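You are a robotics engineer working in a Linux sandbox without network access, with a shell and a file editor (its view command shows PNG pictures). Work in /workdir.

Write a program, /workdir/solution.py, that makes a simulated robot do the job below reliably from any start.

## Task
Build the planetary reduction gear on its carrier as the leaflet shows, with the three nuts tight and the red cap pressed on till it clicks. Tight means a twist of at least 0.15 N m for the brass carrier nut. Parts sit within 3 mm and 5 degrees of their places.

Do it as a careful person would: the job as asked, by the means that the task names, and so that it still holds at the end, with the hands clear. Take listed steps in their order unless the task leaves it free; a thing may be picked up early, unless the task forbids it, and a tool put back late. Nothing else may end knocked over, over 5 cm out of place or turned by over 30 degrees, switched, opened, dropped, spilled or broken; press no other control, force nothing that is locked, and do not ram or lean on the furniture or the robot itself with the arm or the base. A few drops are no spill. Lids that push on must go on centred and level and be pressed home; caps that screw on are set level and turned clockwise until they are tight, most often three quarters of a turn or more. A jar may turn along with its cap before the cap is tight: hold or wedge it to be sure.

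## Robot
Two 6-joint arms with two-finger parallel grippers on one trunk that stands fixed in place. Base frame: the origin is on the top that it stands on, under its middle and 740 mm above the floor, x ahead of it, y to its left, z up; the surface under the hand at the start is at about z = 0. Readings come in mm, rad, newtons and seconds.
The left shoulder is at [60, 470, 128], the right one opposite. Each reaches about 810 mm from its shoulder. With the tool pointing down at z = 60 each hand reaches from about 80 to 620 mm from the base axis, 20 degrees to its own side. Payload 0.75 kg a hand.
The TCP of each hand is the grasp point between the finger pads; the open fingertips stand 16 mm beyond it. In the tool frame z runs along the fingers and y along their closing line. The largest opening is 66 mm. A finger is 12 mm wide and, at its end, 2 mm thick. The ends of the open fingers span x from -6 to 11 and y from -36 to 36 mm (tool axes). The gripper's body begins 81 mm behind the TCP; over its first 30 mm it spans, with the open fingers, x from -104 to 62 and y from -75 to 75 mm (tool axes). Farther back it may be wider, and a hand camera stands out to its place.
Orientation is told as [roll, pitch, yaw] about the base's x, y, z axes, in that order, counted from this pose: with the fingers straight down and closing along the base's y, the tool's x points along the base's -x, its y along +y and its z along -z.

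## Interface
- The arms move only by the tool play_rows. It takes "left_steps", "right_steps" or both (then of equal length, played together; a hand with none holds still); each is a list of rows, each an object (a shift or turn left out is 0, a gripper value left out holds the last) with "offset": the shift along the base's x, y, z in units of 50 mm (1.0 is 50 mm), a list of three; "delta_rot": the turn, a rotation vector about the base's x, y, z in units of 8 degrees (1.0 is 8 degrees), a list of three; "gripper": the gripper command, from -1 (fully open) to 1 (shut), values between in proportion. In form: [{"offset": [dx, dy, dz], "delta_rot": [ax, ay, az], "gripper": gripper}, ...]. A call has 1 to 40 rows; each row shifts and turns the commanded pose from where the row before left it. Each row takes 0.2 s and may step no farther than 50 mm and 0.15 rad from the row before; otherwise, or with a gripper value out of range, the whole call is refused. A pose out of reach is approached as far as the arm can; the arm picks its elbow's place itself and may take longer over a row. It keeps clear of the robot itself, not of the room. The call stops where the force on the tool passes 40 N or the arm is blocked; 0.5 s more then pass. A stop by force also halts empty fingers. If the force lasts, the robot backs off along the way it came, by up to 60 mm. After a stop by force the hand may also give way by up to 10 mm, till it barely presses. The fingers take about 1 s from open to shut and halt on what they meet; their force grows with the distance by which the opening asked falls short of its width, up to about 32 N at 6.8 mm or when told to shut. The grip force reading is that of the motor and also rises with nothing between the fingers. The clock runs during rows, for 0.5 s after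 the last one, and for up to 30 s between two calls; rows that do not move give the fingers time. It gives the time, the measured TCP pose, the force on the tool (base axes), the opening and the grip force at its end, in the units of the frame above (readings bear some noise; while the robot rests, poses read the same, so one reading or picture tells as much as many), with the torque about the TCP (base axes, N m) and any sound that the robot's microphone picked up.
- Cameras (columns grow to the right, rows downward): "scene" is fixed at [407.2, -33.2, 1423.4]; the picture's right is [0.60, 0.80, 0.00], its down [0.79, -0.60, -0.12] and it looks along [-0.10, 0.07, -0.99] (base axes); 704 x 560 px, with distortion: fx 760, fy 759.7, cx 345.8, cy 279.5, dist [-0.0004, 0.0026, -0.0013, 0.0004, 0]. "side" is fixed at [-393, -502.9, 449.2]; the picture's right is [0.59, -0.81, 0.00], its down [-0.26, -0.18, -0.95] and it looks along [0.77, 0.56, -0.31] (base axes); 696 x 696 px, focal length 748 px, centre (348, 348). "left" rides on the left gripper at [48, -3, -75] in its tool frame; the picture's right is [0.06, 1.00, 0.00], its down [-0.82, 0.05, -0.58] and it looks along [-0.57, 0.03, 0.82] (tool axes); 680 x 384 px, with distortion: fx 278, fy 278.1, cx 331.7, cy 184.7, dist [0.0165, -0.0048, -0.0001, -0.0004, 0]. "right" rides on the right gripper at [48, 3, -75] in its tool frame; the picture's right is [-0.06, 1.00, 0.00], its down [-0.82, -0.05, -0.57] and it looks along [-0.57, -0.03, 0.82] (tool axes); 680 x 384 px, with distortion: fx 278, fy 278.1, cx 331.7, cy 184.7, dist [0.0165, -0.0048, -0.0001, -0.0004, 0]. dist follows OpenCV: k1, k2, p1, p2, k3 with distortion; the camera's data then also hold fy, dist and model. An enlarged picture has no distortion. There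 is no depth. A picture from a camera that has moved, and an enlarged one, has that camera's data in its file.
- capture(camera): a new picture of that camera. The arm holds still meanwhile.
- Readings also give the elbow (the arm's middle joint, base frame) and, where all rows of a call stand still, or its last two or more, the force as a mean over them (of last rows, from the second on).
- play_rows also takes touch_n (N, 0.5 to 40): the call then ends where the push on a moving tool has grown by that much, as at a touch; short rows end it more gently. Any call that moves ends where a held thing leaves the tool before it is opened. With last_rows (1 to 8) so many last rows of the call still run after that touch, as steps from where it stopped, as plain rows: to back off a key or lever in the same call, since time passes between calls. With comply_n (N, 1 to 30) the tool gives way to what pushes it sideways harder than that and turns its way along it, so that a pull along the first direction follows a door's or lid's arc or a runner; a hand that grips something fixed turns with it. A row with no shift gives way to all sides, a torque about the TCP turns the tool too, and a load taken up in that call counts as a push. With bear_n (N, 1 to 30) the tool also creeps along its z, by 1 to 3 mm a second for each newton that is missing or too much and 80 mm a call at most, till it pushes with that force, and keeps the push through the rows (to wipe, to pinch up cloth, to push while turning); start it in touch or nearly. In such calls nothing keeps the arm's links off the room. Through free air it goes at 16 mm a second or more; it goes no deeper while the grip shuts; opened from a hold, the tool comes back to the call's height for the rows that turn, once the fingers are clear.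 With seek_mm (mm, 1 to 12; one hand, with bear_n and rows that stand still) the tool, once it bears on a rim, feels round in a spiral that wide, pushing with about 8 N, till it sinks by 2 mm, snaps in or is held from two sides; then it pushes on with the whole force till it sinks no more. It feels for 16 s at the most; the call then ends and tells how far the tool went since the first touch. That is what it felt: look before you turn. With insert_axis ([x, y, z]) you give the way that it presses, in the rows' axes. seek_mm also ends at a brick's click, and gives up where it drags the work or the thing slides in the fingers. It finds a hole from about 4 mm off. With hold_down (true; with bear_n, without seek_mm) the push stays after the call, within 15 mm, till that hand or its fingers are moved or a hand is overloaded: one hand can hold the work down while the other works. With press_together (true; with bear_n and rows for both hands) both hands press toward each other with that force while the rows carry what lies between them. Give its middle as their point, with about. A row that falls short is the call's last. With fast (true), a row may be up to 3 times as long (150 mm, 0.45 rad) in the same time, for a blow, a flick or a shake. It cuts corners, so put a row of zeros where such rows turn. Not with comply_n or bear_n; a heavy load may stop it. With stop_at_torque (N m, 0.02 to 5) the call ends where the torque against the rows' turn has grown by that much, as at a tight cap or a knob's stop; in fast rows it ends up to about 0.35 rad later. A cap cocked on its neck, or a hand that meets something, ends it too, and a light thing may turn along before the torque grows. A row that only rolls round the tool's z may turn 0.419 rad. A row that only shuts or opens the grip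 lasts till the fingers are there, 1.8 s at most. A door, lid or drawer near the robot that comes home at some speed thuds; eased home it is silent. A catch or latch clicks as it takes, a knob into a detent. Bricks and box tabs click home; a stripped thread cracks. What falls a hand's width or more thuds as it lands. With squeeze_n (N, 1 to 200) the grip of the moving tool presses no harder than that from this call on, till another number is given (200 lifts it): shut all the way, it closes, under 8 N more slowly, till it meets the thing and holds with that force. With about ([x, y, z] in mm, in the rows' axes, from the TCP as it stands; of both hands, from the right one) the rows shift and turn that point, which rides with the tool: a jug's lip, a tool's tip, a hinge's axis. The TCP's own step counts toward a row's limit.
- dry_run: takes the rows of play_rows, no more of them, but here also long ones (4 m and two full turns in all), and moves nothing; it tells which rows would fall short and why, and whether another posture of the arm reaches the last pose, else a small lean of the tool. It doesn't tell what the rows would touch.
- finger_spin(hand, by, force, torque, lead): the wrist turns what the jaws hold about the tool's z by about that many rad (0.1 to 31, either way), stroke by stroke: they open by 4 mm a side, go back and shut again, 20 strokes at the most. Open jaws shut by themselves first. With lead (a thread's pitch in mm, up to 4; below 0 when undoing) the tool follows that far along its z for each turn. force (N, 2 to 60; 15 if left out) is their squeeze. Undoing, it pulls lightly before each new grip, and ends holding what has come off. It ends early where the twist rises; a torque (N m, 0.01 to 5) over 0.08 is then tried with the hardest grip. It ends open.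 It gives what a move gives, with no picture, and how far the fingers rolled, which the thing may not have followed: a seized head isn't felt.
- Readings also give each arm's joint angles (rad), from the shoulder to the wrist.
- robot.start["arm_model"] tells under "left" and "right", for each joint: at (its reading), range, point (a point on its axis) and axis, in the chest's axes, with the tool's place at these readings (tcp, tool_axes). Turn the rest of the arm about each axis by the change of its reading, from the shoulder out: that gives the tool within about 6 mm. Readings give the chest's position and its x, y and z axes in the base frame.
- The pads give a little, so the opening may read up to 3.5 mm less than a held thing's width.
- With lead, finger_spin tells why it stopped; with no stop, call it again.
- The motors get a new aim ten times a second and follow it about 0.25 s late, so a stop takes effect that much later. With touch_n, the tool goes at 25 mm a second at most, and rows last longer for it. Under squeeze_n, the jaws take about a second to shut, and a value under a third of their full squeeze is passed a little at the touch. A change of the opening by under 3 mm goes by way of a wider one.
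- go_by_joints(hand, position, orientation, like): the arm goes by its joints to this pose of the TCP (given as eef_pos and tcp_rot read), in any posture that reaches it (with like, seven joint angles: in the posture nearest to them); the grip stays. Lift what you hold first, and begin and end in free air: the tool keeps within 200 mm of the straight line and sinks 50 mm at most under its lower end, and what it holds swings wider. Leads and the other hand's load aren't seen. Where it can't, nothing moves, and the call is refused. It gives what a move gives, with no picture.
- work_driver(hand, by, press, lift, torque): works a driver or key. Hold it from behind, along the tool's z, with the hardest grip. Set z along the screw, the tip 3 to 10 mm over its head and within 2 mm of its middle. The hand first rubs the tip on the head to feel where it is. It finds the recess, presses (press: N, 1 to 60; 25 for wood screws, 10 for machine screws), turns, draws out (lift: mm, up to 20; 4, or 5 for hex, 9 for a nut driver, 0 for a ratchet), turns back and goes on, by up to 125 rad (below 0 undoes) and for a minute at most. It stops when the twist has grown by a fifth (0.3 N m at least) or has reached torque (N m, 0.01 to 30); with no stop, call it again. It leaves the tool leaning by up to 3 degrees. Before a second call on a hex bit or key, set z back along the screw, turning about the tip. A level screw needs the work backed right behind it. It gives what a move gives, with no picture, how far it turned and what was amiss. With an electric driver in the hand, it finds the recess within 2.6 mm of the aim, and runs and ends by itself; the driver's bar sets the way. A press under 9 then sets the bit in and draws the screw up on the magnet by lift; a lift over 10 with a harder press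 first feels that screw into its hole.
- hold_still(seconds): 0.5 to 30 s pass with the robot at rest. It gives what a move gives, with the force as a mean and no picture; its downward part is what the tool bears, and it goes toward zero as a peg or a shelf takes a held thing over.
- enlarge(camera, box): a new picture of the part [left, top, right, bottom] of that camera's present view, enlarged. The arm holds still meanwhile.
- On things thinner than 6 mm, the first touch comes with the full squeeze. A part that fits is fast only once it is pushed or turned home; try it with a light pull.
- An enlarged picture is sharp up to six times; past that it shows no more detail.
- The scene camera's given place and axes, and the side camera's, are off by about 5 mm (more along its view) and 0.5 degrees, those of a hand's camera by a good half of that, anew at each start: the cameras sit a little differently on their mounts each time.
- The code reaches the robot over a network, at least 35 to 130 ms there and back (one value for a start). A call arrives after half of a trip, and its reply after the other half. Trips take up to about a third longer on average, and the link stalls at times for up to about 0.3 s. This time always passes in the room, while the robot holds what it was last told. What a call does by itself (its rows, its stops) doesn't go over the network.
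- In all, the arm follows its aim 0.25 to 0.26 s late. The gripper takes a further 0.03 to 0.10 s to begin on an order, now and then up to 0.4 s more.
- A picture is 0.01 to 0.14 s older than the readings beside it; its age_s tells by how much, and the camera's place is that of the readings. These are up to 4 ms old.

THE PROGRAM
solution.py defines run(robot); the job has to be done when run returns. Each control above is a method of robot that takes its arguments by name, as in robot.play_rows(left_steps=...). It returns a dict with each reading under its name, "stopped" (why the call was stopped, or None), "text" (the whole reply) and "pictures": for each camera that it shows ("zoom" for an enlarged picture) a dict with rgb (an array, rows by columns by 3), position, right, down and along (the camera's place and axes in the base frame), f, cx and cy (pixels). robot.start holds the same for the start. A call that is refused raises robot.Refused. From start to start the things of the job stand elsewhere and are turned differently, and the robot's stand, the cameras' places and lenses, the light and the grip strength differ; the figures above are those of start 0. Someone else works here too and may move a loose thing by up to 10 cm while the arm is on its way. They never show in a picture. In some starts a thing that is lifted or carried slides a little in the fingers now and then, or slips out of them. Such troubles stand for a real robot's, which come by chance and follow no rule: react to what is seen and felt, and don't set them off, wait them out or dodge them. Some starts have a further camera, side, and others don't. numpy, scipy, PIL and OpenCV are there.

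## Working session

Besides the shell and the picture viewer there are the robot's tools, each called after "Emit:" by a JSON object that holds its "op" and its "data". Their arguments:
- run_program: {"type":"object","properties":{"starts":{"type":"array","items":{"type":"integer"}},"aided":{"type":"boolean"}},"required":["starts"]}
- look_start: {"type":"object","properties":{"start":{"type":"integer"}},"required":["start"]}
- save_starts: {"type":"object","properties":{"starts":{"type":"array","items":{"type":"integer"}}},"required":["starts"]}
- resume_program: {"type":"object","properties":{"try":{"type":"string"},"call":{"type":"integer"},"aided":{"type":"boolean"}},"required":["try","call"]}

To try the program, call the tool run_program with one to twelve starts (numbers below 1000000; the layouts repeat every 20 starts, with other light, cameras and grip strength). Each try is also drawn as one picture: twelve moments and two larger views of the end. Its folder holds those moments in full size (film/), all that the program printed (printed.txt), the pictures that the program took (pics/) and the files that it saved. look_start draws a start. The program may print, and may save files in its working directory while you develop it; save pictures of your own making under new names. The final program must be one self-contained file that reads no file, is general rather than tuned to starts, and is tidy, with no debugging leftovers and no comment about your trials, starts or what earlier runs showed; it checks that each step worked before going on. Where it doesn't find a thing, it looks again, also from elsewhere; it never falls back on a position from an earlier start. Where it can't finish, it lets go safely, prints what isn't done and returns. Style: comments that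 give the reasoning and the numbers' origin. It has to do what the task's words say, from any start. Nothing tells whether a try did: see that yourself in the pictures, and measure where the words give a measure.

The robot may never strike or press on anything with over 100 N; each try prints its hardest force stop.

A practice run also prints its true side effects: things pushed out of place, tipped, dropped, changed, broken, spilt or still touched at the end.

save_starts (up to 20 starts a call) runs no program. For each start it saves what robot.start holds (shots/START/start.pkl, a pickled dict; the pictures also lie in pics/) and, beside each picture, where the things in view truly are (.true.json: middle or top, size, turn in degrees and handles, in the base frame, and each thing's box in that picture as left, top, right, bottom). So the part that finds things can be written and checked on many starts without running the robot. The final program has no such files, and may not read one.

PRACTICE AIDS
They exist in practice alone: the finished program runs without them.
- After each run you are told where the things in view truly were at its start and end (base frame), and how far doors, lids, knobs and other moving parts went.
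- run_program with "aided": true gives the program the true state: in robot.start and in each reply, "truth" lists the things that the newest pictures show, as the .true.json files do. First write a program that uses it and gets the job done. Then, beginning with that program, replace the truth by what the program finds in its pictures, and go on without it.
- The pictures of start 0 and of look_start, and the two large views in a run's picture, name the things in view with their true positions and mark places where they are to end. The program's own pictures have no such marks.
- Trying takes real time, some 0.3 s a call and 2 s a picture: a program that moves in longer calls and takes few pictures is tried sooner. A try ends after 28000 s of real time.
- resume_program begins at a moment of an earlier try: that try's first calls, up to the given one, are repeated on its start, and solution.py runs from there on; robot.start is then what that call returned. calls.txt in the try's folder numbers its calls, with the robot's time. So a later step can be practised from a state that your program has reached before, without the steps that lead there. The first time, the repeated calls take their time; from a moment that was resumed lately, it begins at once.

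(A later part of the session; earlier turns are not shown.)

Emit:
{"op": "run_program", "data": {"starts": [21,25,26,27,28,30,31,34,35,36,38,39]}}

```text
start 21: the program ran to its end; ended at 170 s after 97 calls; force stops 0; side effects: none; picture: runs/016_start21/film.png
truly, at the start (base frame, mm): planet pin middle [235.0, 258.0, 30.0], turned 61.0 degrees; brass planet washer middle [345.0, -55.0, 23.0], turned -90.0 degrees; needle roller cage middle [463.0, 189.0, 20.0], turned 92.0 degrees; planet gear middle [281.0, 183.0, 20.0], turned 91.0 degrees; planet pin middle [479.0, -314.0, 6.0], turned 179.0 degrees; brass planet washer middle [345.0, -113.0, 23.0], turned -90.0 degrees; needle roller cage middle [185.0, 264.0, 8.0], turned -35.0 degrees; planet gear middle [260.0, 308.0, 20.0], turned -179.0 degrees; planet pin middle [287.0, -214.0, 30.0], turned -80.0 degrees; brass planet washer middle [345.0, -171.0, 23.0], turned -90.0 degrees; needle roller cage middle [345.0, 218.0, 20.0], turned -146.0 degrees; planet gear middle [199.0, 160.0, 8.0], turned -141.0 degrees; copper thrust ring middle [470.0, 35.0, 23.0], turned -90.0 degrees; sun gear middle [470.0, 125.0, 29.0], turned -90.0 degrees; annulus gear middle [395.0, 393.0, 22.0], turned -121.0 degrees; carrier cover middle [453.0, -85.0, 30.0], turned -90.0 degrees
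truly, at the end (base frame, mm): planet pin middle [235.0, 258.0, 30.0], turned 61.0 degrees; brass planet washer middle [345.0, -55.0, 23.0], turned -90.0 degrees; needle roller cage middle [463.0, 189.0, 20.0], turned 92.0 degrees; planet gear middle [281.0, 183.0, 20.0], turned 91.0 degrees; planet pin middle [479.0, -314.0, 6.0], turned 179.0 degrees; brass planet washer middle [345.0, -113.0, 23.0], turned -90.0 degrees; needle roller cage middle [185.0, 264.0, 8.0], turned -35.0 degrees; planet gear middle [260.0, 308.0, 20.0], turned -179.0 degrees; planet pin middle [287.0, -214.0, 30.0], turned -80.0 degrees; brass planet washer middle [345.0, -171.0, 23.0], turned -90.0 degrees; needle roller cage middle [345.0, 218.0, 20.0], turned -146.0 degrees; planet gear middle [199.0, 160.0, 8.0], turned -141.0 degrees; copper thrust ring middle [470.0, 35.0, 23.0], turned -90.0 degrees; sun gear middle [470.0, 125.0, 29.0], turned -90.0 degrees; annulus gear middle [395.0, 393.0, 22.0], turned -121.0 degrees; carrier cover middle [453.0, -85.0, 30.0], turned -90.0 degrees
missing [] odd [('pin', [480.0, -309.0, 5.0], 90)]
calls 97 clock 169.8 wall 832

start 25: the program ran to its end; ended at 171 s after 93 calls; force stops 0; side effects: none; picture: runs/016_start25/film.png
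truly, at the start (base frame, mm): planet pin middle [259.0, 21.0, 30.0], turned -143.0 degrees; brass planet washer middle [295.0, -5.0, 23.0], turned -90.0 degrees; needle roller cage middle [215.0, 482.0, 20.0], turned -1.0 degrees; planet gear middle [143.0, 202.0, 8.0], turned -145.0 degrees; planet pin middle [168.0, 48.0, 18.0], turned 60.0 degrees; brass planet washer middle [295.0, -63.0, 23.0], turned -90.0 degrees; needle roller cage middle [192.0, 447.0, 20.0], turned 7.0 degrees; planet gear middle [271.0, 369.0, 20.0], turned -155.0 degrees; planet pin middle [164.0, -197.0, 18.0], turned -113.0 degrees; brass planet washer middle [295.0, -121.0, 23.0], turned -90.0 degrees; needle roller cage middle [235.0, 284.0, 20.0], turned 134.0 degrees; planet gear middle [420.0, 171.0, 20.0], turned 16.0 degrees; copper thrust ring middle [420.0, 85.0, 23.0], turned -90.0 degrees; sun gear middle [324.0, 445.0, 29.0], turned 151.0 degrees; annulus gear middle [397.0, 330.0, 22.0], turned -90.0 degrees; carrier cover middle [403.0, -35.0, 30.0], turned -90.0 degrees
truly, at the end (base frame, mm): planet pin middle [259.0, 21.0, 30.0], turned -143.0 degrees; brass planet washer middle [295.0, -5.0, 23.0], turned -90.0 degrees; needle roller cage middle [215.0, 482.0, 20.0], turned -1.0 degrees; planet gear middle [143.0, 202.0, 8.0], turned -145.0 degrees; planet pin middle [168.0, 48.0, 18.0], turned 60.0 degrees; brass planet washer middle [295.0, -63.0, 23.0], turned -90.0 degrees; needle roller cage middle [192.0, 447.0, 20.0], turned 7.0 degrees; planet gear middle [271.0, 369.0, 20.0], turned -155.0 degrees; planet pin middle [164.0, -197.0, 18.0], turned -113.0 degrees; brass planet washer middle [295.0, -121.0, 23.0], turned -90.0 degrees; needle roller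 cage middle [235.0, 284.0, 20.0], turned 134.0 degrees; planet gear middle [420.0, 171.0, 20.0], turned 16.0 degrees; copper thrust ring middle [420.0, 85.0, 23.0], turned -90.0 degrees; sun gear middle [324.0, 445.0, 29.0], turned 151.0 degrees; annulus gear middle [397.0, 330.0, 22.0], turned -90.0 degrees; carrier cover middle [403.0, -35.0, 30.0], turned -90.0 degrees
missing [] odd []
calls 93 clock 170.9 wall 658

start 26: the program ran to its end; ended at 162 s after 96 calls; force stops 0; side effects: none; picture: runs/016_start26/film.png
truly, at the start (base frame, mm): planet pin middle [204.0, -230.0, 6.0], turned 88.0 degrees; brass planet washer middle [345.0, -55.0, 23.0], turned -90.0 degrees; needle roller cage middle [510.0, 155.0, 20.0], turned -117.0 degrees; planet gear middle [230.0, 450.0, 17.0], turned 12.0 degrees; planet pin middle [182.0, -102.0, 18.0], turned -156.0 degrees; brass planet washer middle [345.0, -113.0, 23.0], turned -90.0 degrees; needle roller cage middle [364.0, 412.0, 20.0], turned -2.0 degrees; planet gear middle [327.0, 332.0, 20.0], turned 136.0 degrees; planet pin middle [195.0, 114.0, 18.0], turned -37.0 degrees; brass planet washer middle [345.0, -171.0, 23.0], turned -90.0 degrees; needle roller cage middle [205.0, 289.0, 8.0], turned -147.0 degrees; planet gear middle [456.0, 386.0, 20.0], turned -66.0 degrees; copper thrust ring middle [470.0, 35.0, 23.0], turned -90.0 degrees; sun gear middle [255.0, 221.0, 29.0], turned 154.0 degrees; annulus gear middle [447.0, 280.0, 22.0], turned -90.0 degrees; carrier cover middle [453.0, -85.0, 30.0], turned -90.0 degrees
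truly, at the end (base frame, mm): planet pin middle [204.0, -230.0, 6.0], turned 88.0 degrees; brass planet washer middle [345.0, -55.0, 23.0], turned -90.0 degrees; needle roller cage middle [510.0, 155.0, 20.0], turned -117.0 degrees; planet gear middle [230.0, 450.0, 17.0], turned 12.0 degrees; planet pin middle [182.0, -102.0, 18.0], turned -156.0 degrees; brass planet washer middle [345.0, -113.0, 23.0], turned -90.0 degrees; needle roller cage middle [364.0, 412.0, 20.0], turned -2.0 degrees; planet gear middle [327.0, 332.0, 20.0], turned 136.0 degrees; planet pin middle [195.0, 114.0, 18.0], turned -37.0 degrees; brass planet washer middle [345.0, -171.0, 23.0], turned -90.0 degrees; needle roller cage middle [205.0, 289.0, 8.0], turned -147.0 degrees; planet gear middle [456.0, 386.0, 20.0], turned -66.0 degrees; copper thrust ring middle [470.0, 35.0, 23.0], turned -90.0 degrees; sun gear middle [255.0, 221.0, 29.0], turned 154.0 degrees; annulus gear middle [447.0, 280.0, 22.0], turned -90.0 degrees; carrier cover middle [453.0, -85.0, 30.0], turned -90.0 degrees
missing [] odd [('planet', [232.0, 449.0, 17.0], 31), ('pin', [206.0, -232.0, 5.0], 88)]
calls 96 clock 161.9 wall 674

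start 27: the program ran to its end; ended at 178 s after 98 calls; force stops 0; side effects: none; picture: runs/016_start27/film.png
truly, at the start (base frame, mm): planet pin middle [202.0, -316.0, 18.0], turned 27.0 degrees; brass planet washer middle [295.0, -55.0, 23.0], turned -90.0 degrees; needle roller cage middle [212.0, 428.0, 20.0], turned 155.0 degrees; planet gear middle [264.0, 258.0, 20.0], turned 94.0 degrees; planet pin middle [155.0, 73.0, 18.0], turned -88.0 degrees; brass planet washer middle [295.0, -113.0, 23.0], turned -90.0 degrees; needle roller cage middle [358.0, 142.0, 20.0], turned 6.0 degrees; planet gear middle [190.0, 276.0, 20.0], turned 25.0 degrees; planet pin middle [199.0, -133.0, 30.0], turned 37.0 degrees; brass planet washer middle [295.0, -171.0, 23.0], turned -90.0 degrees; needle roller cage middle [334.0, 422.0, 20.0], turned 67.0 degrees; planet gear middle [168.0, 197.0, 17.0], turned -26.0 degrees; copper thrust ring middle [420.0, 35.0, 23.0], turned -90.0 degrees; sun gear middle [435.0, 170.0, 29.0], turned -177.0 degrees; annulus gear middle [397.0, 280.0, 22.0], turned -90.0 degrees; carrier cover middle [403.0, -85.0, 30.0], turned -90.0 degrees
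truly, at the end (base frame, mm): planet pin middle [202.0, -316.0, 18.0], turned 27.0 degrees; brass planet washer middle [295.0, -55.0, 23.0], turned -90.0 degrees; needle roller cage middle [212.0, 428.0, 20.0], turned 155.0 degrees; planet gear middle [264.0, 258.0, 20.0], turned 94.0 degrees; planet pin middle [155.0, 73.0, 18.0], turned -88.0 degrees; brass planet washer middle [295.0, -113.0, 23.0], turned -90.0 degrees; needle roller cage middle [358.0, 142.0, 20.0], turned 6.0 degrees; planet gear middle [190.0, 276.0, 20.0], turned 25.0 degrees; planet pin middle [199.0, -133.0, 30.0], turned 37.0 degrees; brass planet washer middle [295.0, -171.0, 23.0], turned -90.0 degrees; needle roller cage middle [334.0, 422.0, 20.0], turned 67.0 degrees; planet gear middle [168.0, 197.0, 17.0], turned -26.0 degrees; copper thrust ring middle [420.0, 35.0, 23.0], turned -90.0 degrees; sun gear middle [435.0, 170.0, 29.0], turned -177.0 degrees; annulus gear middle [397.0, 280.0, 22.0], turned -90.0 degrees; carrier cover middle [403.0, -85.0, 30.0], turned -90.0 degrees
missing [] odd [('planet', [169.0, 199.0, 18.0], 32), ('nut', [490.0, -246.0, 11.0], 95)]
calls 98 clock 177.8 wall 806

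start 28: the program did not end by itself; ended at 116 s after 84 calls; force stops 0; side effects: none; picture: runs/016_start28/film.png
truly, at the start (base frame, mm): planet pin middle [202.0, 50.0, 18.0], turned 101.0 degrees; brass planet washer middle [345.0, -5.0, 23.0], turned -90.0 degrees; needle roller cage middle [500.0, 238.0, 20.0], turned -55.0 degrees; planet gear middle [409.0, 462.0, 20.0], turned 104.0 degrees; planet pin middle [255.0, -148.0, 30.0], turned 103.0 degrees; brass planet washer middle [345.0, -63.0, 23.0], turned -90.0 degrees; needle roller cage middle [205.0, 163.0, 8.0], turned 55.0 degrees; planet gear middle [234.0, 459.0, 20.0], turned 45.0 degrees; planet pin middle [363.0, -177.0, 30.0], turned 169.0 degrees; brass planet washer middle [345.0, -121.0, 23.0], turned -90.0 degrees; needle roller cage middle [291.0, 496.0, 20.0], turned -45.0 degrees; planet gear middle [335.0, 432.0, 20.0], turned 161.0 degrees; copper thrust ring middle [470.0, 85.0, 23.0], turned -90.0 degrees; sun gear middle [198.0, 101.0, 17.0], turned -99.0 degrees; annulus gear middle [447.0, 330.0, 22.0], turned -90.0 degrees; carrier cover middle [453.0, -35.0, 30.0], turned -90.0 degrees
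truly, at the end (base frame, mm): planet pin middle [202.0, 50.0, 18.0], turned 101.0 degrees; brass planet washer middle [345.0, -5.0, 23.0], turned -90.0 degrees; needle roller cage middle [500.0, 238.0, 20.0], turned -55.0 degrees; planet gear middle [409.0, 462.0, 20.0], turned 104.0 degrees; planet pin middle [255.0, -148.0, 30.0], turned 103.0 degrees; brass planet washer middle [345.0, -63.0, 23.0], turned -90.0 degrees; needle roller cage middle [205.0, 163.0, 8.0], turned 55.0 degrees; planet gear middle [234.0, 459.0, 20.0], turned 45.0 degrees; planet pin middle [363.0, -177.0, 30.0], turned 169.0 degrees; brass planet washer middle [345.0, -121.0, 23.0], turned -90.0 degrees; needle roller cage middle [291.0, 496.0, 20.0], turned -45.0 degrees; planet gear middle [335.0, 432.0, 20.0], turned 161.0 degrees; copper thrust ring middle [470.0, 85.0, 23.0], turned -90.0 degrees; sun gear middle [198.0, 101.0, 17.0], turned -99.0 degrees; annulus gear middle [447.0, 330.0, 22.0], turned -90.0 degrees; carrier cover middle [453.0, -35.0, 30.0], turned -90.0 degrees

start 30: the program ran to its end; ended at 181 s after 101 calls; force stops 0; side effects: none; picture: runs/016_start30/film.png
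truly, at the start (base frame, mm): planet pin middle [226.0, -23.0, 30.0], turned 75.0 degrees; brass planet washer middle [345.0, -5.0, 23.0], turned -90.0 degrees; needle roller cage middle [253.0, 327.0, 20.0], turned -68.0 degrees; planet gear middle [196.0, 306.0, 8.0], turned -1.0 degrees; planet pin middle [214.0, 198.0, 18.0], turned 24.0 degrees; brass planet washer middle [345.0, -63.0, 23.0], turned -90.0 degrees; needle roller cage middle [315.0, 453.0, 20.0], turned 86.0 degrees; planet gear middle [192.0, 374.0, 8.0], turned 95.0 degrees; planet pin middle [225.0, -254.0, 18.0], turned -13.0 degrees; brass planet washer middle [345.0, -121.0, 23.0], turned -90.0 degrees; needle roller cage middle [255.0, 432.0, 20.0], turned 54.0 degrees; planet gear middle [425.0, 431.0, 20.0], turned 94.0 degrees; copper thrust ring middle [470.0, 85.0, 23.0], turned -90.0 degrees; sun gear middle [434.0, 220.0, 29.0], turned 0.0 degrees; annulus gear middle [447.0, 330.0, 22.0], turned -90.0 degrees; carrier cover middle [453.0, -35.0, 30.0], turned -90.0 degrees
truly, at the end (base frame, mm): planet pin middle [226.0, -23.0, 30.0], turned 75.0 degrees; brass planet washer middle [345.0, -5.0, 23.0], turned -90.0 degrees; needle roller cage middle [253.0, 327.0, 20.0], turned -68.0 degrees; planet gear middle [196.0, 306.0, 8.0], turned -1.0 degrees; planet pin middle [214.0, 198.0, 18.0], turned 24.0 degrees; brass planet washer middle [345.0, -63.0, 23.0], turned -90.0 degrees; needle roller cage middle [315.0, 453.0, 20.0], turned 86.0 degrees; planet gear middle [192.0, 374.0, 8.0], turned 95.0 degrees; planet pin middle [225.0, -254.0, 18.0], turned -13.0 degrees; brass planet washer middle [345.0, -121.0, 23.0], turned -90.0 degrees; needle roller cage middle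 [255.0, 432.0, 20.0], turned 54.0 degrees; planet gear middle [425.0, 431.0, 20.0], turned 94.0 degrees; copper thrust ring middle [470.0, 85.0, 23.0], turned -90.0 degrees; sun gear middle [434.0, 220.0, 29.0], turned 0.0 degrees; annulus gear middle [447.0, 330.0, 22.0], turned -90.0 degrees; carrier cover middle [453.0, -35.0, 30.0], turned -90.0 degrees
missing [] odd []
calls 101 clock 181.2 wall 787

start 31: the program ran to its end; ended at 231 s after 126 calls; force stops 0; side effects: none; picture: runs/016_start31/film.png
truly, at the start (base frame, mm): planet pin middle [453.0, -221.0, 30.0], turned -118.0 degrees; brass planet washer middle [345.0, -5.0, 23.0], turned -90.0 degrees; needle roller cage middle [263.0, 353.0, 20.0], turned -139.0 degrees; planet gear middle [199.0, 237.0, 8.0], turned 22.0 degrees; planet pin middle [190.0, 66.0, 6.0], turned 89.0 degrees; brass planet washer middle [345.0, -63.0, 23.0], turned -90.0 degrees; needle roller cage middle [211.0, 316.0, 9.0], turned 90.0 degrees; planet gear middle [342.0, 474.0, 20.0], turned -107.0 degrees; planet pin middle [268.0, -225.0, 30.0], turned 105.0 degrees; brass planet washer middle [345.0, -121.0, 23.0], turned -90.0 degrees; needle roller cage middle [435.0, 457.0, 20.0], turned -131.0 degrees; planet gear middle [261.0, 498.0, 20.0], turned 97.0 degrees; copper thrust ring middle [470.0, 85.0, 23.0], turned -90.0 degrees; sun gear middle [279.0, 255.0, 29.0], turned 125.0 degrees; annulus gear middle [447.0, 330.0, 22.0], turned -90.0 degrees; carrier cover middle [453.0, -35.0, 30.0], turned -90.0 degrees
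truly, at the end (base frame, mm): planet pin middle [453.0, -221.0, 30.0], turned -118.0 degrees; brass planet washer middle [345.0, -5.0, 23.0], turned -90.0 degrees; needle roller cage middle [263.0, 353.0, 20.0], turned -139.0 degrees; planet gear middle [199.0, 237.0, 8.0], turned 22.0 degrees; planet pin middle [190.0, 66.0, 6.0], turned 89.0 degrees; brass planet washer middle [345.0, -63.0, 23.0], turned -90.0 degrees; needle roller cage middle [211.0, 316.0, 9.0], turned 90.0 degrees; planet gear middle [342.0, 474.0, 20.0], turned -107.0 degrees; planet pin middle [268.0, -225.0, 30.0], turned 105.0 degrees; brass planet washer middle [345.0, -121.0, 23.0], turned -90.0 degrees; needle roller cage middle [435.0, 457.0, 20.0], turned -131.0 degrees; planet gear middle [261.0, 498.0, 20.0], turned 97.0 degrees; copper thrust ring middle [470.0, 85.0, 23.0], turned -90.0 degrees; sun gear middle [279.0, 255.0, 29.0], turned 125.0 degrees; annulus gear middle [447.0, 330.0, 22.0], turned -90.0 degrees; carrier cover middle [453.0, -35.0, 30.0], turned -90.0 degrees
missing ['nut'] odd [('cage', [213.0, 314.0, 7.0], 87), ('pin', [191.0, 65.0, 4.0], 89)]
calls 126 clock 230.8 wall 901

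start 34: the program ran to its end; ended at 185 s after 99 calls; force stops 0; side effects: none; picture: runs/016_start34/film.png
truly, at the start (base frame, mm): planet pin middle [191.0, 305.0, 18.0], turned -78.0 degrees; brass planet washer middle [345.0, -5.0, 23.0], turned -90.0 degrees; needle roller cage middle [417.0, 458.0, 20.0], turned 21.0 degrees; planet gear middle [312.0, 274.0, 20.0], turned -117.0 degrees; planet pin middle [208.0, 134.0, 6.0], turned -132.0 degrees; brass planet washer middle [345.0, -63.0, 23.0], turned -90.0 degrees; needle roller cage middle [251.0, 492.0, 20.0], turned 179.0 degrees; planet gear middle [346.0, 447.0, 20.0], turned -93.0 degrees; planet pin middle [547.0, -131.0, 18.0], turned -83.0 degrees; brass planet washer middle [345.0, -121.0, 23.0], turned -90.0 degrees; needle roller cage middle [210.0, 79.0, 8.0], turned 85.0 degrees; planet gear middle [204.0, 438.0, 8.0], turned 175.0 degrees; copper thrust ring middle [470.0, 85.0, 23.0], turned -90.0 degrees; sun gear middle [498.0, 188.0, 29.0], turned -173.0 degrees; annulus gear middle [447.0, 330.0, 22.0], turned -90.0 degrees; carrier cover middle [453.0, -35.0, 30.0], turned -90.0 degrees
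truly, at the end (base frame, mm): planet pin middle [191.0, 305.0, 18.0], turned -78.0 degrees; brass planet washer middle [345.0, -5.0, 23.0], turned -90.0 degrees; needle roller cage middle [417.0, 458.0, 20.0], turned 21.0 degrees; planet gear middle [312.0, 274.0, 20.0], turned -117.0 degrees; planet pin middle [208.0, 134.0, 6.0], turned -132.0 degrees; brass planet washer middle [345.0, -63.0, 23.0], turned -90.0 degrees; needle roller cage middle [251.0, 492.0, 20.0], turned 179.0 degrees; planet gear middle [346.0, 447.0, 20.0], turned -93.0 degrees; planet pin middle [547.0, -131.0, 18.0], turned -83.0 degrees; brass planet washer middle [345.0, -121.0, 23.0], turned -90.0 degrees; needle roller cage middle [210.0, 79.0, 8.0], turned 85.0 degrees; planet gear middle [204.0, 438.0, 8.0], turned 175.0 degrees; copper thrust ring middle [470.0, 85.0, 23.0], turned -90.0 degrees; sun gear middle [498.0, 188.0, 29.0], turned -173.0 degrees; annulus gear middle [447.0, 330.0, 22.0], turned -90.0 degrees; carrier cover middle [453.0, -35.0, 30.0], turned -90.0 degrees
missing [] odd [('pin', [210.0, 134.0, 6.0], 89)]
calls 99 clock 184.8 wall 843

start 35: the program ran to its end; ended at 152 s after 85 calls; force stops 0; side effects: none; picture: runs/016_start35/film.png
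truly, at the start (base frame, mm): planet pin middle [430.0, -228.0, 30.0], turned 24.0 degrees; brass planet washer middle [345.0, -5.0, 23.0], turned -90.0 degrees; needle roller cage middle [207.0, 162.0, 8.0], turned -171.0 degrees; planet gear middle [342.0, 489.0, 20.0], turned 79.0 degrees; planet pin middle [194.0, 77.0, 18.0], turned -83.0 degrees; brass planet washer middle [345.0, -63.0, 23.0], turned -90.0 degrees; needle roller cage middle [213.0, 404.0, 8.0], turned 71.0 degrees; planet gear middle [342.0, 279.0, 20.0], turned -16.0 degrees; planet pin middle [203.0, 41.0, 18.0], turned -35.0 degrees; brass planet washer middle [345.0, -121.0, 23.0], turned -90.0 degrees; needle roller cage middle [202.0, 284.0, 8.0], turned -79.0 degrees; planet gear middle [236.0, 497.0, 20.0], turned -103.0 degrees; copper thrust ring middle [470.0, 85.0, 23.0], turned -90.0 degrees; sun gear middle [446.0, 219.0, 29.0], turned 159.0 degrees; annulus gear middle [447.0, 330.0, 22.0], turned -90.0 degrees; carrier cover middle [453.0, -35.0, 30.0], turned -90.0 degrees
truly, at the end (base frame, mm): planet pin middle [430.0, -228.0, 30.0], turned 24.0 degrees; brass planet washer middle [345.0, -5.0, 23.0], turned -90.0 degrees; needle roller cage middle [207.0, 162.0, 8.0], turned -171.0 degrees; planet gear middle [342.0, 489.0, 20.0], turned 79.0 degrees; planet pin middle [194.0, 77.0, 18.0], turned -83.0 degrees; brass planet washer middle [345.0, -63.0, 23.0], turned -90.0 degrees; needle roller cage middle [213.0, 404.0, 8.0], turned 71.0 degrees; planet gear middle [342.0, 279.0, 20.0], turned -16.0 degrees; planet pin middle [203.0, 41.0, 18.0], turned -35.0 degrees; brass planet washer middle [345.0, -121.0, 23.0], turned -90.0 degrees; needle roller cage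 middle [202.0, 284.0, 8.0], turned -79.0 degrees; planet gear middle [236.0, 497.0, 20.0], turned -103.0 degrees; copper thrust ring middle [470.0, 85.0, 23.0], turned -90.0 degrees; sun gear middle [446.0, 219.0, 29.0], turned 159.0 degrees; annulus gear middle [447.0, 330.0, 22.0], turned -90.0 degrees; carrier cover middle [453.0, -35.0, 30.0], turned -90.0 degrees
missing [] odd []
calls 85 clock 151.6 wall 498

start 36: the program ran to its end; ended at 193 s after 106 calls; force stops 0; side effects: none; picture: runs/016_start36/film.png
truly, at the start (base frame, mm): planet pin middle [359.0, 212.0, 30.0], turned 11.0 degrees; brass planet washer middle [295.0, -55.0, 23.0], turned -90.0 degrees; needle roller cage middle [160.0, 363.0, 8.0], turned 58.0 degrees; planet gear middle [207.0, 425.0, 20.0], turned -7.0 degrees; planet pin middle [200.0, -74.0, 30.0], turned 14.0 degrees; brass planet washer middle [295.0, -113.0, 23.0], turned -90.0 degrees; needle roller cage middle [308.0, 222.0, 20.0], turned 21.0 degrees; planet gear middle [153.0, 117.0, 8.0], turned 136.0 degrees; planet pin middle [252.0, -20.0, 30.0], turned 1.0 degrees; brass planet washer middle [295.0, -171.0, 23.0], turned -90.0 degrees; needle roller cage middle [412.0, 174.0, 20.0], turned -91.0 degrees; planet gear middle [167.0, 225.0, 17.0], turned -100.0 degrees; copper thrust ring middle [420.0, 35.0, 23.0], turned -90.0 degrees; sun gear middle [390.0, 93.0, 29.0], turned -4.0 degrees; annulus gear middle [424.0, 375.0, 22.0], turned -84.0 degrees; carrier cover middle [403.0, -85.0, 30.0], turned -90.0 degrees
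truly, at the end (base frame, mm): planet pin middle [359.0, 212.0, 30.0], turned 11.0 degrees; brass planet washer middle [295.0, -55.0, 23.0], turned -90.0 degrees; needle roller cage middle [160.0, 363.0, 8.0], turned 58.0 degrees; planet gear middle [207.0, 425.0, 20.0], turned -7.0 degrees; planet pin middle [200.0, -74.0, 30.0], turned 14.0 degrees; brass planet washer middle [295.0, -113.0, 23.0], turned -90.0 degrees; needle roller cage middle [308.0, 222.0, 20.0], turned 21.0 degrees; planet gear middle [153.0, 117.0, 8.0], turned 136.0 degrees; planet pin middle [252.0, -20.0, 30.0], turned 1.0 degrees; brass planet washer middle [295.0, -171.0, 23.0], turned -90.0 degrees; needle roller cage middle [412.0, 174.0, 20.0], turned -91.0 degrees; planet gear middle [167.0, 225.0, 17.0], turned -100.0 degrees; copper thrust ring middle [420.0, 35.0, 23.0], turned -90.0 degrees; sun gear middle [390.0, 93.0, 29.0], turned -4.0 degrees; annulus gear middle [424.0, 375.0, 22.0], turned -84.0 degrees; carrier cover middle [403.0, -85.0, 30.0], turned -90.0 degrees
missing [] odd [('nut', [144.0, -182.0, 9.0], 86), ('planet', [165.0, 225.0, 17.0], 30)]
calls 106 clock 192.9 wall 872

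start 38: the program ran to its end; ended at 184 s after 102 calls; force stops 0; side effects: none; picture: runs/016_start38/film.png
truly, at the start (base frame, mm): planet pin middle [308.0, -35.0, 30.0], turned -136.0 degrees; brass planet washer middle [345.0, -5.0, 23.0], turned -90.0 degrees; needle roller cage middle [418.0, 151.0, 20.0], turned -127.0 degrees; planet gear middle [198.0, 105.0, 8.0], turned 176.0 degrees; planet pin middle [506.0, 56.0, 30.0], turned -87.0 degrees; brass planet washer middle [345.0, -63.0, 23.0], turned -90.0 degrees; needle roller cage middle [357.0, 433.0, 20.0], turned -23.0 degrees; planet gear middle [223.0, 495.0, 17.0], turned -42.0 degrees; planet pin middle [322.0, -247.0, 18.0], turned 84.0 degrees; brass planet washer middle [345.0, -121.0, 23.0], turned -90.0 degrees; needle roller cage middle [235.0, 302.0, 20.0], turned 160.0 degrees; planet gear middle [233.0, 366.0, 20.0], turned -109.0 degrees; copper thrust ring middle [470.0, 85.0, 23.0], turned -90.0 degrees; sun gear middle [470.0, 175.0, 29.0], turned -90.0 degrees; annulus gear middle [447.0, 330.0, 22.0], turned -90.0 degrees; carrier cover middle [453.0, -35.0, 30.0], turned -90.0 degrees
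truly, at the end (base frame, mm): planet pin middle [308.0, -35.0, 30.0], turned -136.0 degrees; brass planet washer middle [345.0, -5.0, 23.0], turned -90.0 degrees; needle roller cage middle [418.0, 151.0, 20.0], turned -127.0 degrees; planet gear middle [198.0, 105.0, 8.0], turned 176.0 degrees; planet pin middle [506.0, 56.0, 30.0], turned -87.0 degrees; brass planet washer middle [345.0, -63.0, 23.0], turned -90.0 degrees; needle roller cage middle [357.0, 433.0, 20.0], turned -23.0 degrees; planet gear middle [223.0, 495.0, 17.0], turned -42.0 degrees; planet pin middle [322.0, -247.0, 18.0], turned 84.0 degrees; brass planet washer middle [345.0, -121.0, 23.0], turned -90.0 degrees; needle roller cage middle [235.0, 302.0, 20.0], turned 160.0 degrees; planet gear middle [233.0, 366.0, 20.0], turned -109.0 degrees; copper thrust ring middle [470.0, 85.0, 23.0], turned -90.0 degrees; sun gear middle [470.0, 175.0, 29.0], turned -90.0 degrees; annulus gear middle [447.0, 330.0, 22.0], turned -90.0 degrees; carrier cover middle [453.0, -35.0, 30.0], turned -90.0 degrees
missing [] odd [('planet', [225.0, 496.0, 16.0], 30)]
calls 102 clock 184.3 wall 736

start 39: the program ran to its end; ended at 157 s after 97 calls; force stops 0; side effects: none; picture: runs/016_start39/film.png
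truly, at the start (base frame, mm): planet pin middle [547.0, -162.0, 18.0], turned -149.0 degrees; brass planet washer middle [345.0, -55.0, 23.0], turned -90.0 degrees; needle roller cage middle [181.0, 197.0, 8.0], turned -18.0 degrees; planet gear middle [193.0, 107.0, 8.0], turned 28.0 degrees; planet pin middle [411.0, -280.0, 30.0], turned 148.0 degrees; brass planet washer middle [345.0, -113.0, 23.0], turned -90.0 degrees; needle roller cage middle [189.0, 3.0, 8.0], turned -166.0 degrees; planet gear middle [388.0, 408.0, 20.0], turned -133.0 degrees; planet pin middle [206.0, -35.0, 6.0], turned 103.0 degrees; brass planet washer middle [345.0, -171.0, 23.0], turned -90.0 degrees; needle roller cage middle [401.0, 119.0, 20.0], turned -33.0 degrees; planet gear middle [308.0, 392.0, 20.0], turned -99.0 degrees; copper thrust ring middle [470.0, 35.0, 23.0], turned -90.0 degrees; sun gear middle [470.0, 125.0, 29.0], turned -90.0 degrees; annulus gear middle [447.0, 280.0, 22.0], turned -90.0 degrees; carrier cover middle [453.0, -85.0, 30.0], turned -90.0 degrees
truly, at the end (base frame, mm): planet pin middle [547.0, -162.0, 18.0], turned -149.0 degrees; brass planet washer middle [345.0, -55.0, 23.0], turned -90.0 degrees; needle roller cage middle [181.0, 197.0, 8.0], turned -18.0 degrees; planet gear middle [193.0, 107.0, 8.0], turned 28.0 degrees; planet pin middle [411.0, -280.0, 30.0], turned 148.0 degrees; brass planet washer middle [345.0, -113.0, 23.0], turned -90.0 degrees; needle roller cage middle [189.0, 3.0, 8.0], turned -166.0 degrees; planet gear middle [388.0, 408.0, 20.0], turned -133.0 degrees; planet pin middle [206.0, -35.0, 6.0], turned 103.0 degrees; brass planet washer middle [345.0, -171.0, 23.0], turned -90.0 degrees; needle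 roller cage middle [401.0, 119.0, 20.0], turned -33.0 degrees; planet gear middle [308.0, 392.0, 20.0], turned -99.0 degrees; copper thrust ring middle [470.0, 35.0, 23.0], turned -90.0 degrees; sun gear middle [470.0, 125.0, 29.0], turned -90.0 degrees; annulus gear middle [447.0, 280.0, 22.0], turned -90.0 degrees; carrier cover middle [453.0, -85.0, 30.0], turned -90.0 degrees
missing [] odd [('pin', [208.0, -36.0, 6.0], 89)]
calls 97 clock 156.9 wall 724
```

```bash
cd /workdir; ls; ls runs | tail -20; wc -l src/*; tail -30 runs/016_start28/printed.txt; tail -30 runs/016_start28/out.txt
```

```text
exp
pics
runs
shots
solution.py
src
start0
tools
view
013_start13
013_start17
013_start4
014_start2
015_start12
015_start19
015_start2
015_start3
016_start21
016_start25
016_start26
016_start27
016_start28
016_start30
016_start31
016_start34
016_start35
016_start36
016_start38
016_start39
   113 src/a_base.py
   318 src/b_vision.py
   108 src/c_parts.py
   283 src/d_arm.py
    61 src/dev.py
   227 src/e_bench.py
   169 src/f_look.py
   367 src/g_find.py
   240 src/h_plan.py
   364 src/i_work.py
   131 src/j_job.py
  2381 total
3 fingers right 0.83
5 fingers right 0.98
8 fingers left 0.91
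10 fingers left 0.98
12 carrier left 0.69 [48.89 21.76  4.14 -0.05 -4.06  0.21]
14 carrier left 0.75 [-1.4  -1.44  0.89 -0.08  0.1   0.1 ]
16 carrier left 0.73 [-0.36  0.63 -0.05  0.26  0.11  0.09]
18 carrier left 0.67 [ 1.21 -0.31  0.62  0.11 -0.19  0.08]
20 carrier left 0.75 [ 0.71  0.06  0.35  0.11 -0.17  0.06]
22 carrier left 0.73 [-0.26 -0.26 -1.16 -0.1   0.11 -0.07]
24 carrier left 0.79 [ 0.06  0.47 -0.51  0.05 -0.14 -0.01]
26 carrier left 0.75 [-0.11  0.09  0.2   0.01  0.14 -0.01]
29 carrier right 0.73 [19.87 -9.59 -5.18 -2.25 -0.85 -2.51]
31 carrier right 0.69 [ 0.93 -3.59 -4.31 -0.74 -0.34 -0.48]
33 carrier right 0.78 [-1.27 -0.49 -0.9  -0.42 -0.15 -0.37]
35 carrier right 0.77 [-0.41 -0.35  0.47 -0.28 -0.01 -0.12]
37 carrier right 0.7 [-2.22 -0.8  -0.95 -0.18 -0.12 -0.28]
39 carrier right 0.7 [-0.65 -0.17 -0.36 -0.05 -0.05 -0.02]
41 carrier right 0.79 [ 1.    0.42  0.77 -0.06 -0.04  0.03]
41 errors [ 2.36 -0.4   0.13 -3.47  2.21  1.33] [-0.45 -0.69  0.8   2.43 -1.68 -2.72] [310.43 132.25  41.05] 0.77
44 leaflet v44 0.85 0.84 [240.64  -7.79   0.28] [-0.03 -2.16 -1.45] [0.54 0.54 0.47 0.47 0.47 0.53 0.29 0.32 0.51 0.59 0.6  0.58 0.85 0.39 0.38 0.61 0.31 0.3  0.56 0.56 0.57 0.57 0.57 0.57 0.41]
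51   surprise 1.01 [ -3.98 -10.75   0.7    1.3   -3.86]
79   dry ok
82   dry ok
84 enter v70 annulus [443.3 335.2  22.6] t0 q0.81 s0.85 w17.2
84 enter v59 cover [452.3 -32.3  28.6] t0 q0.80 s0.82 w15.5
```

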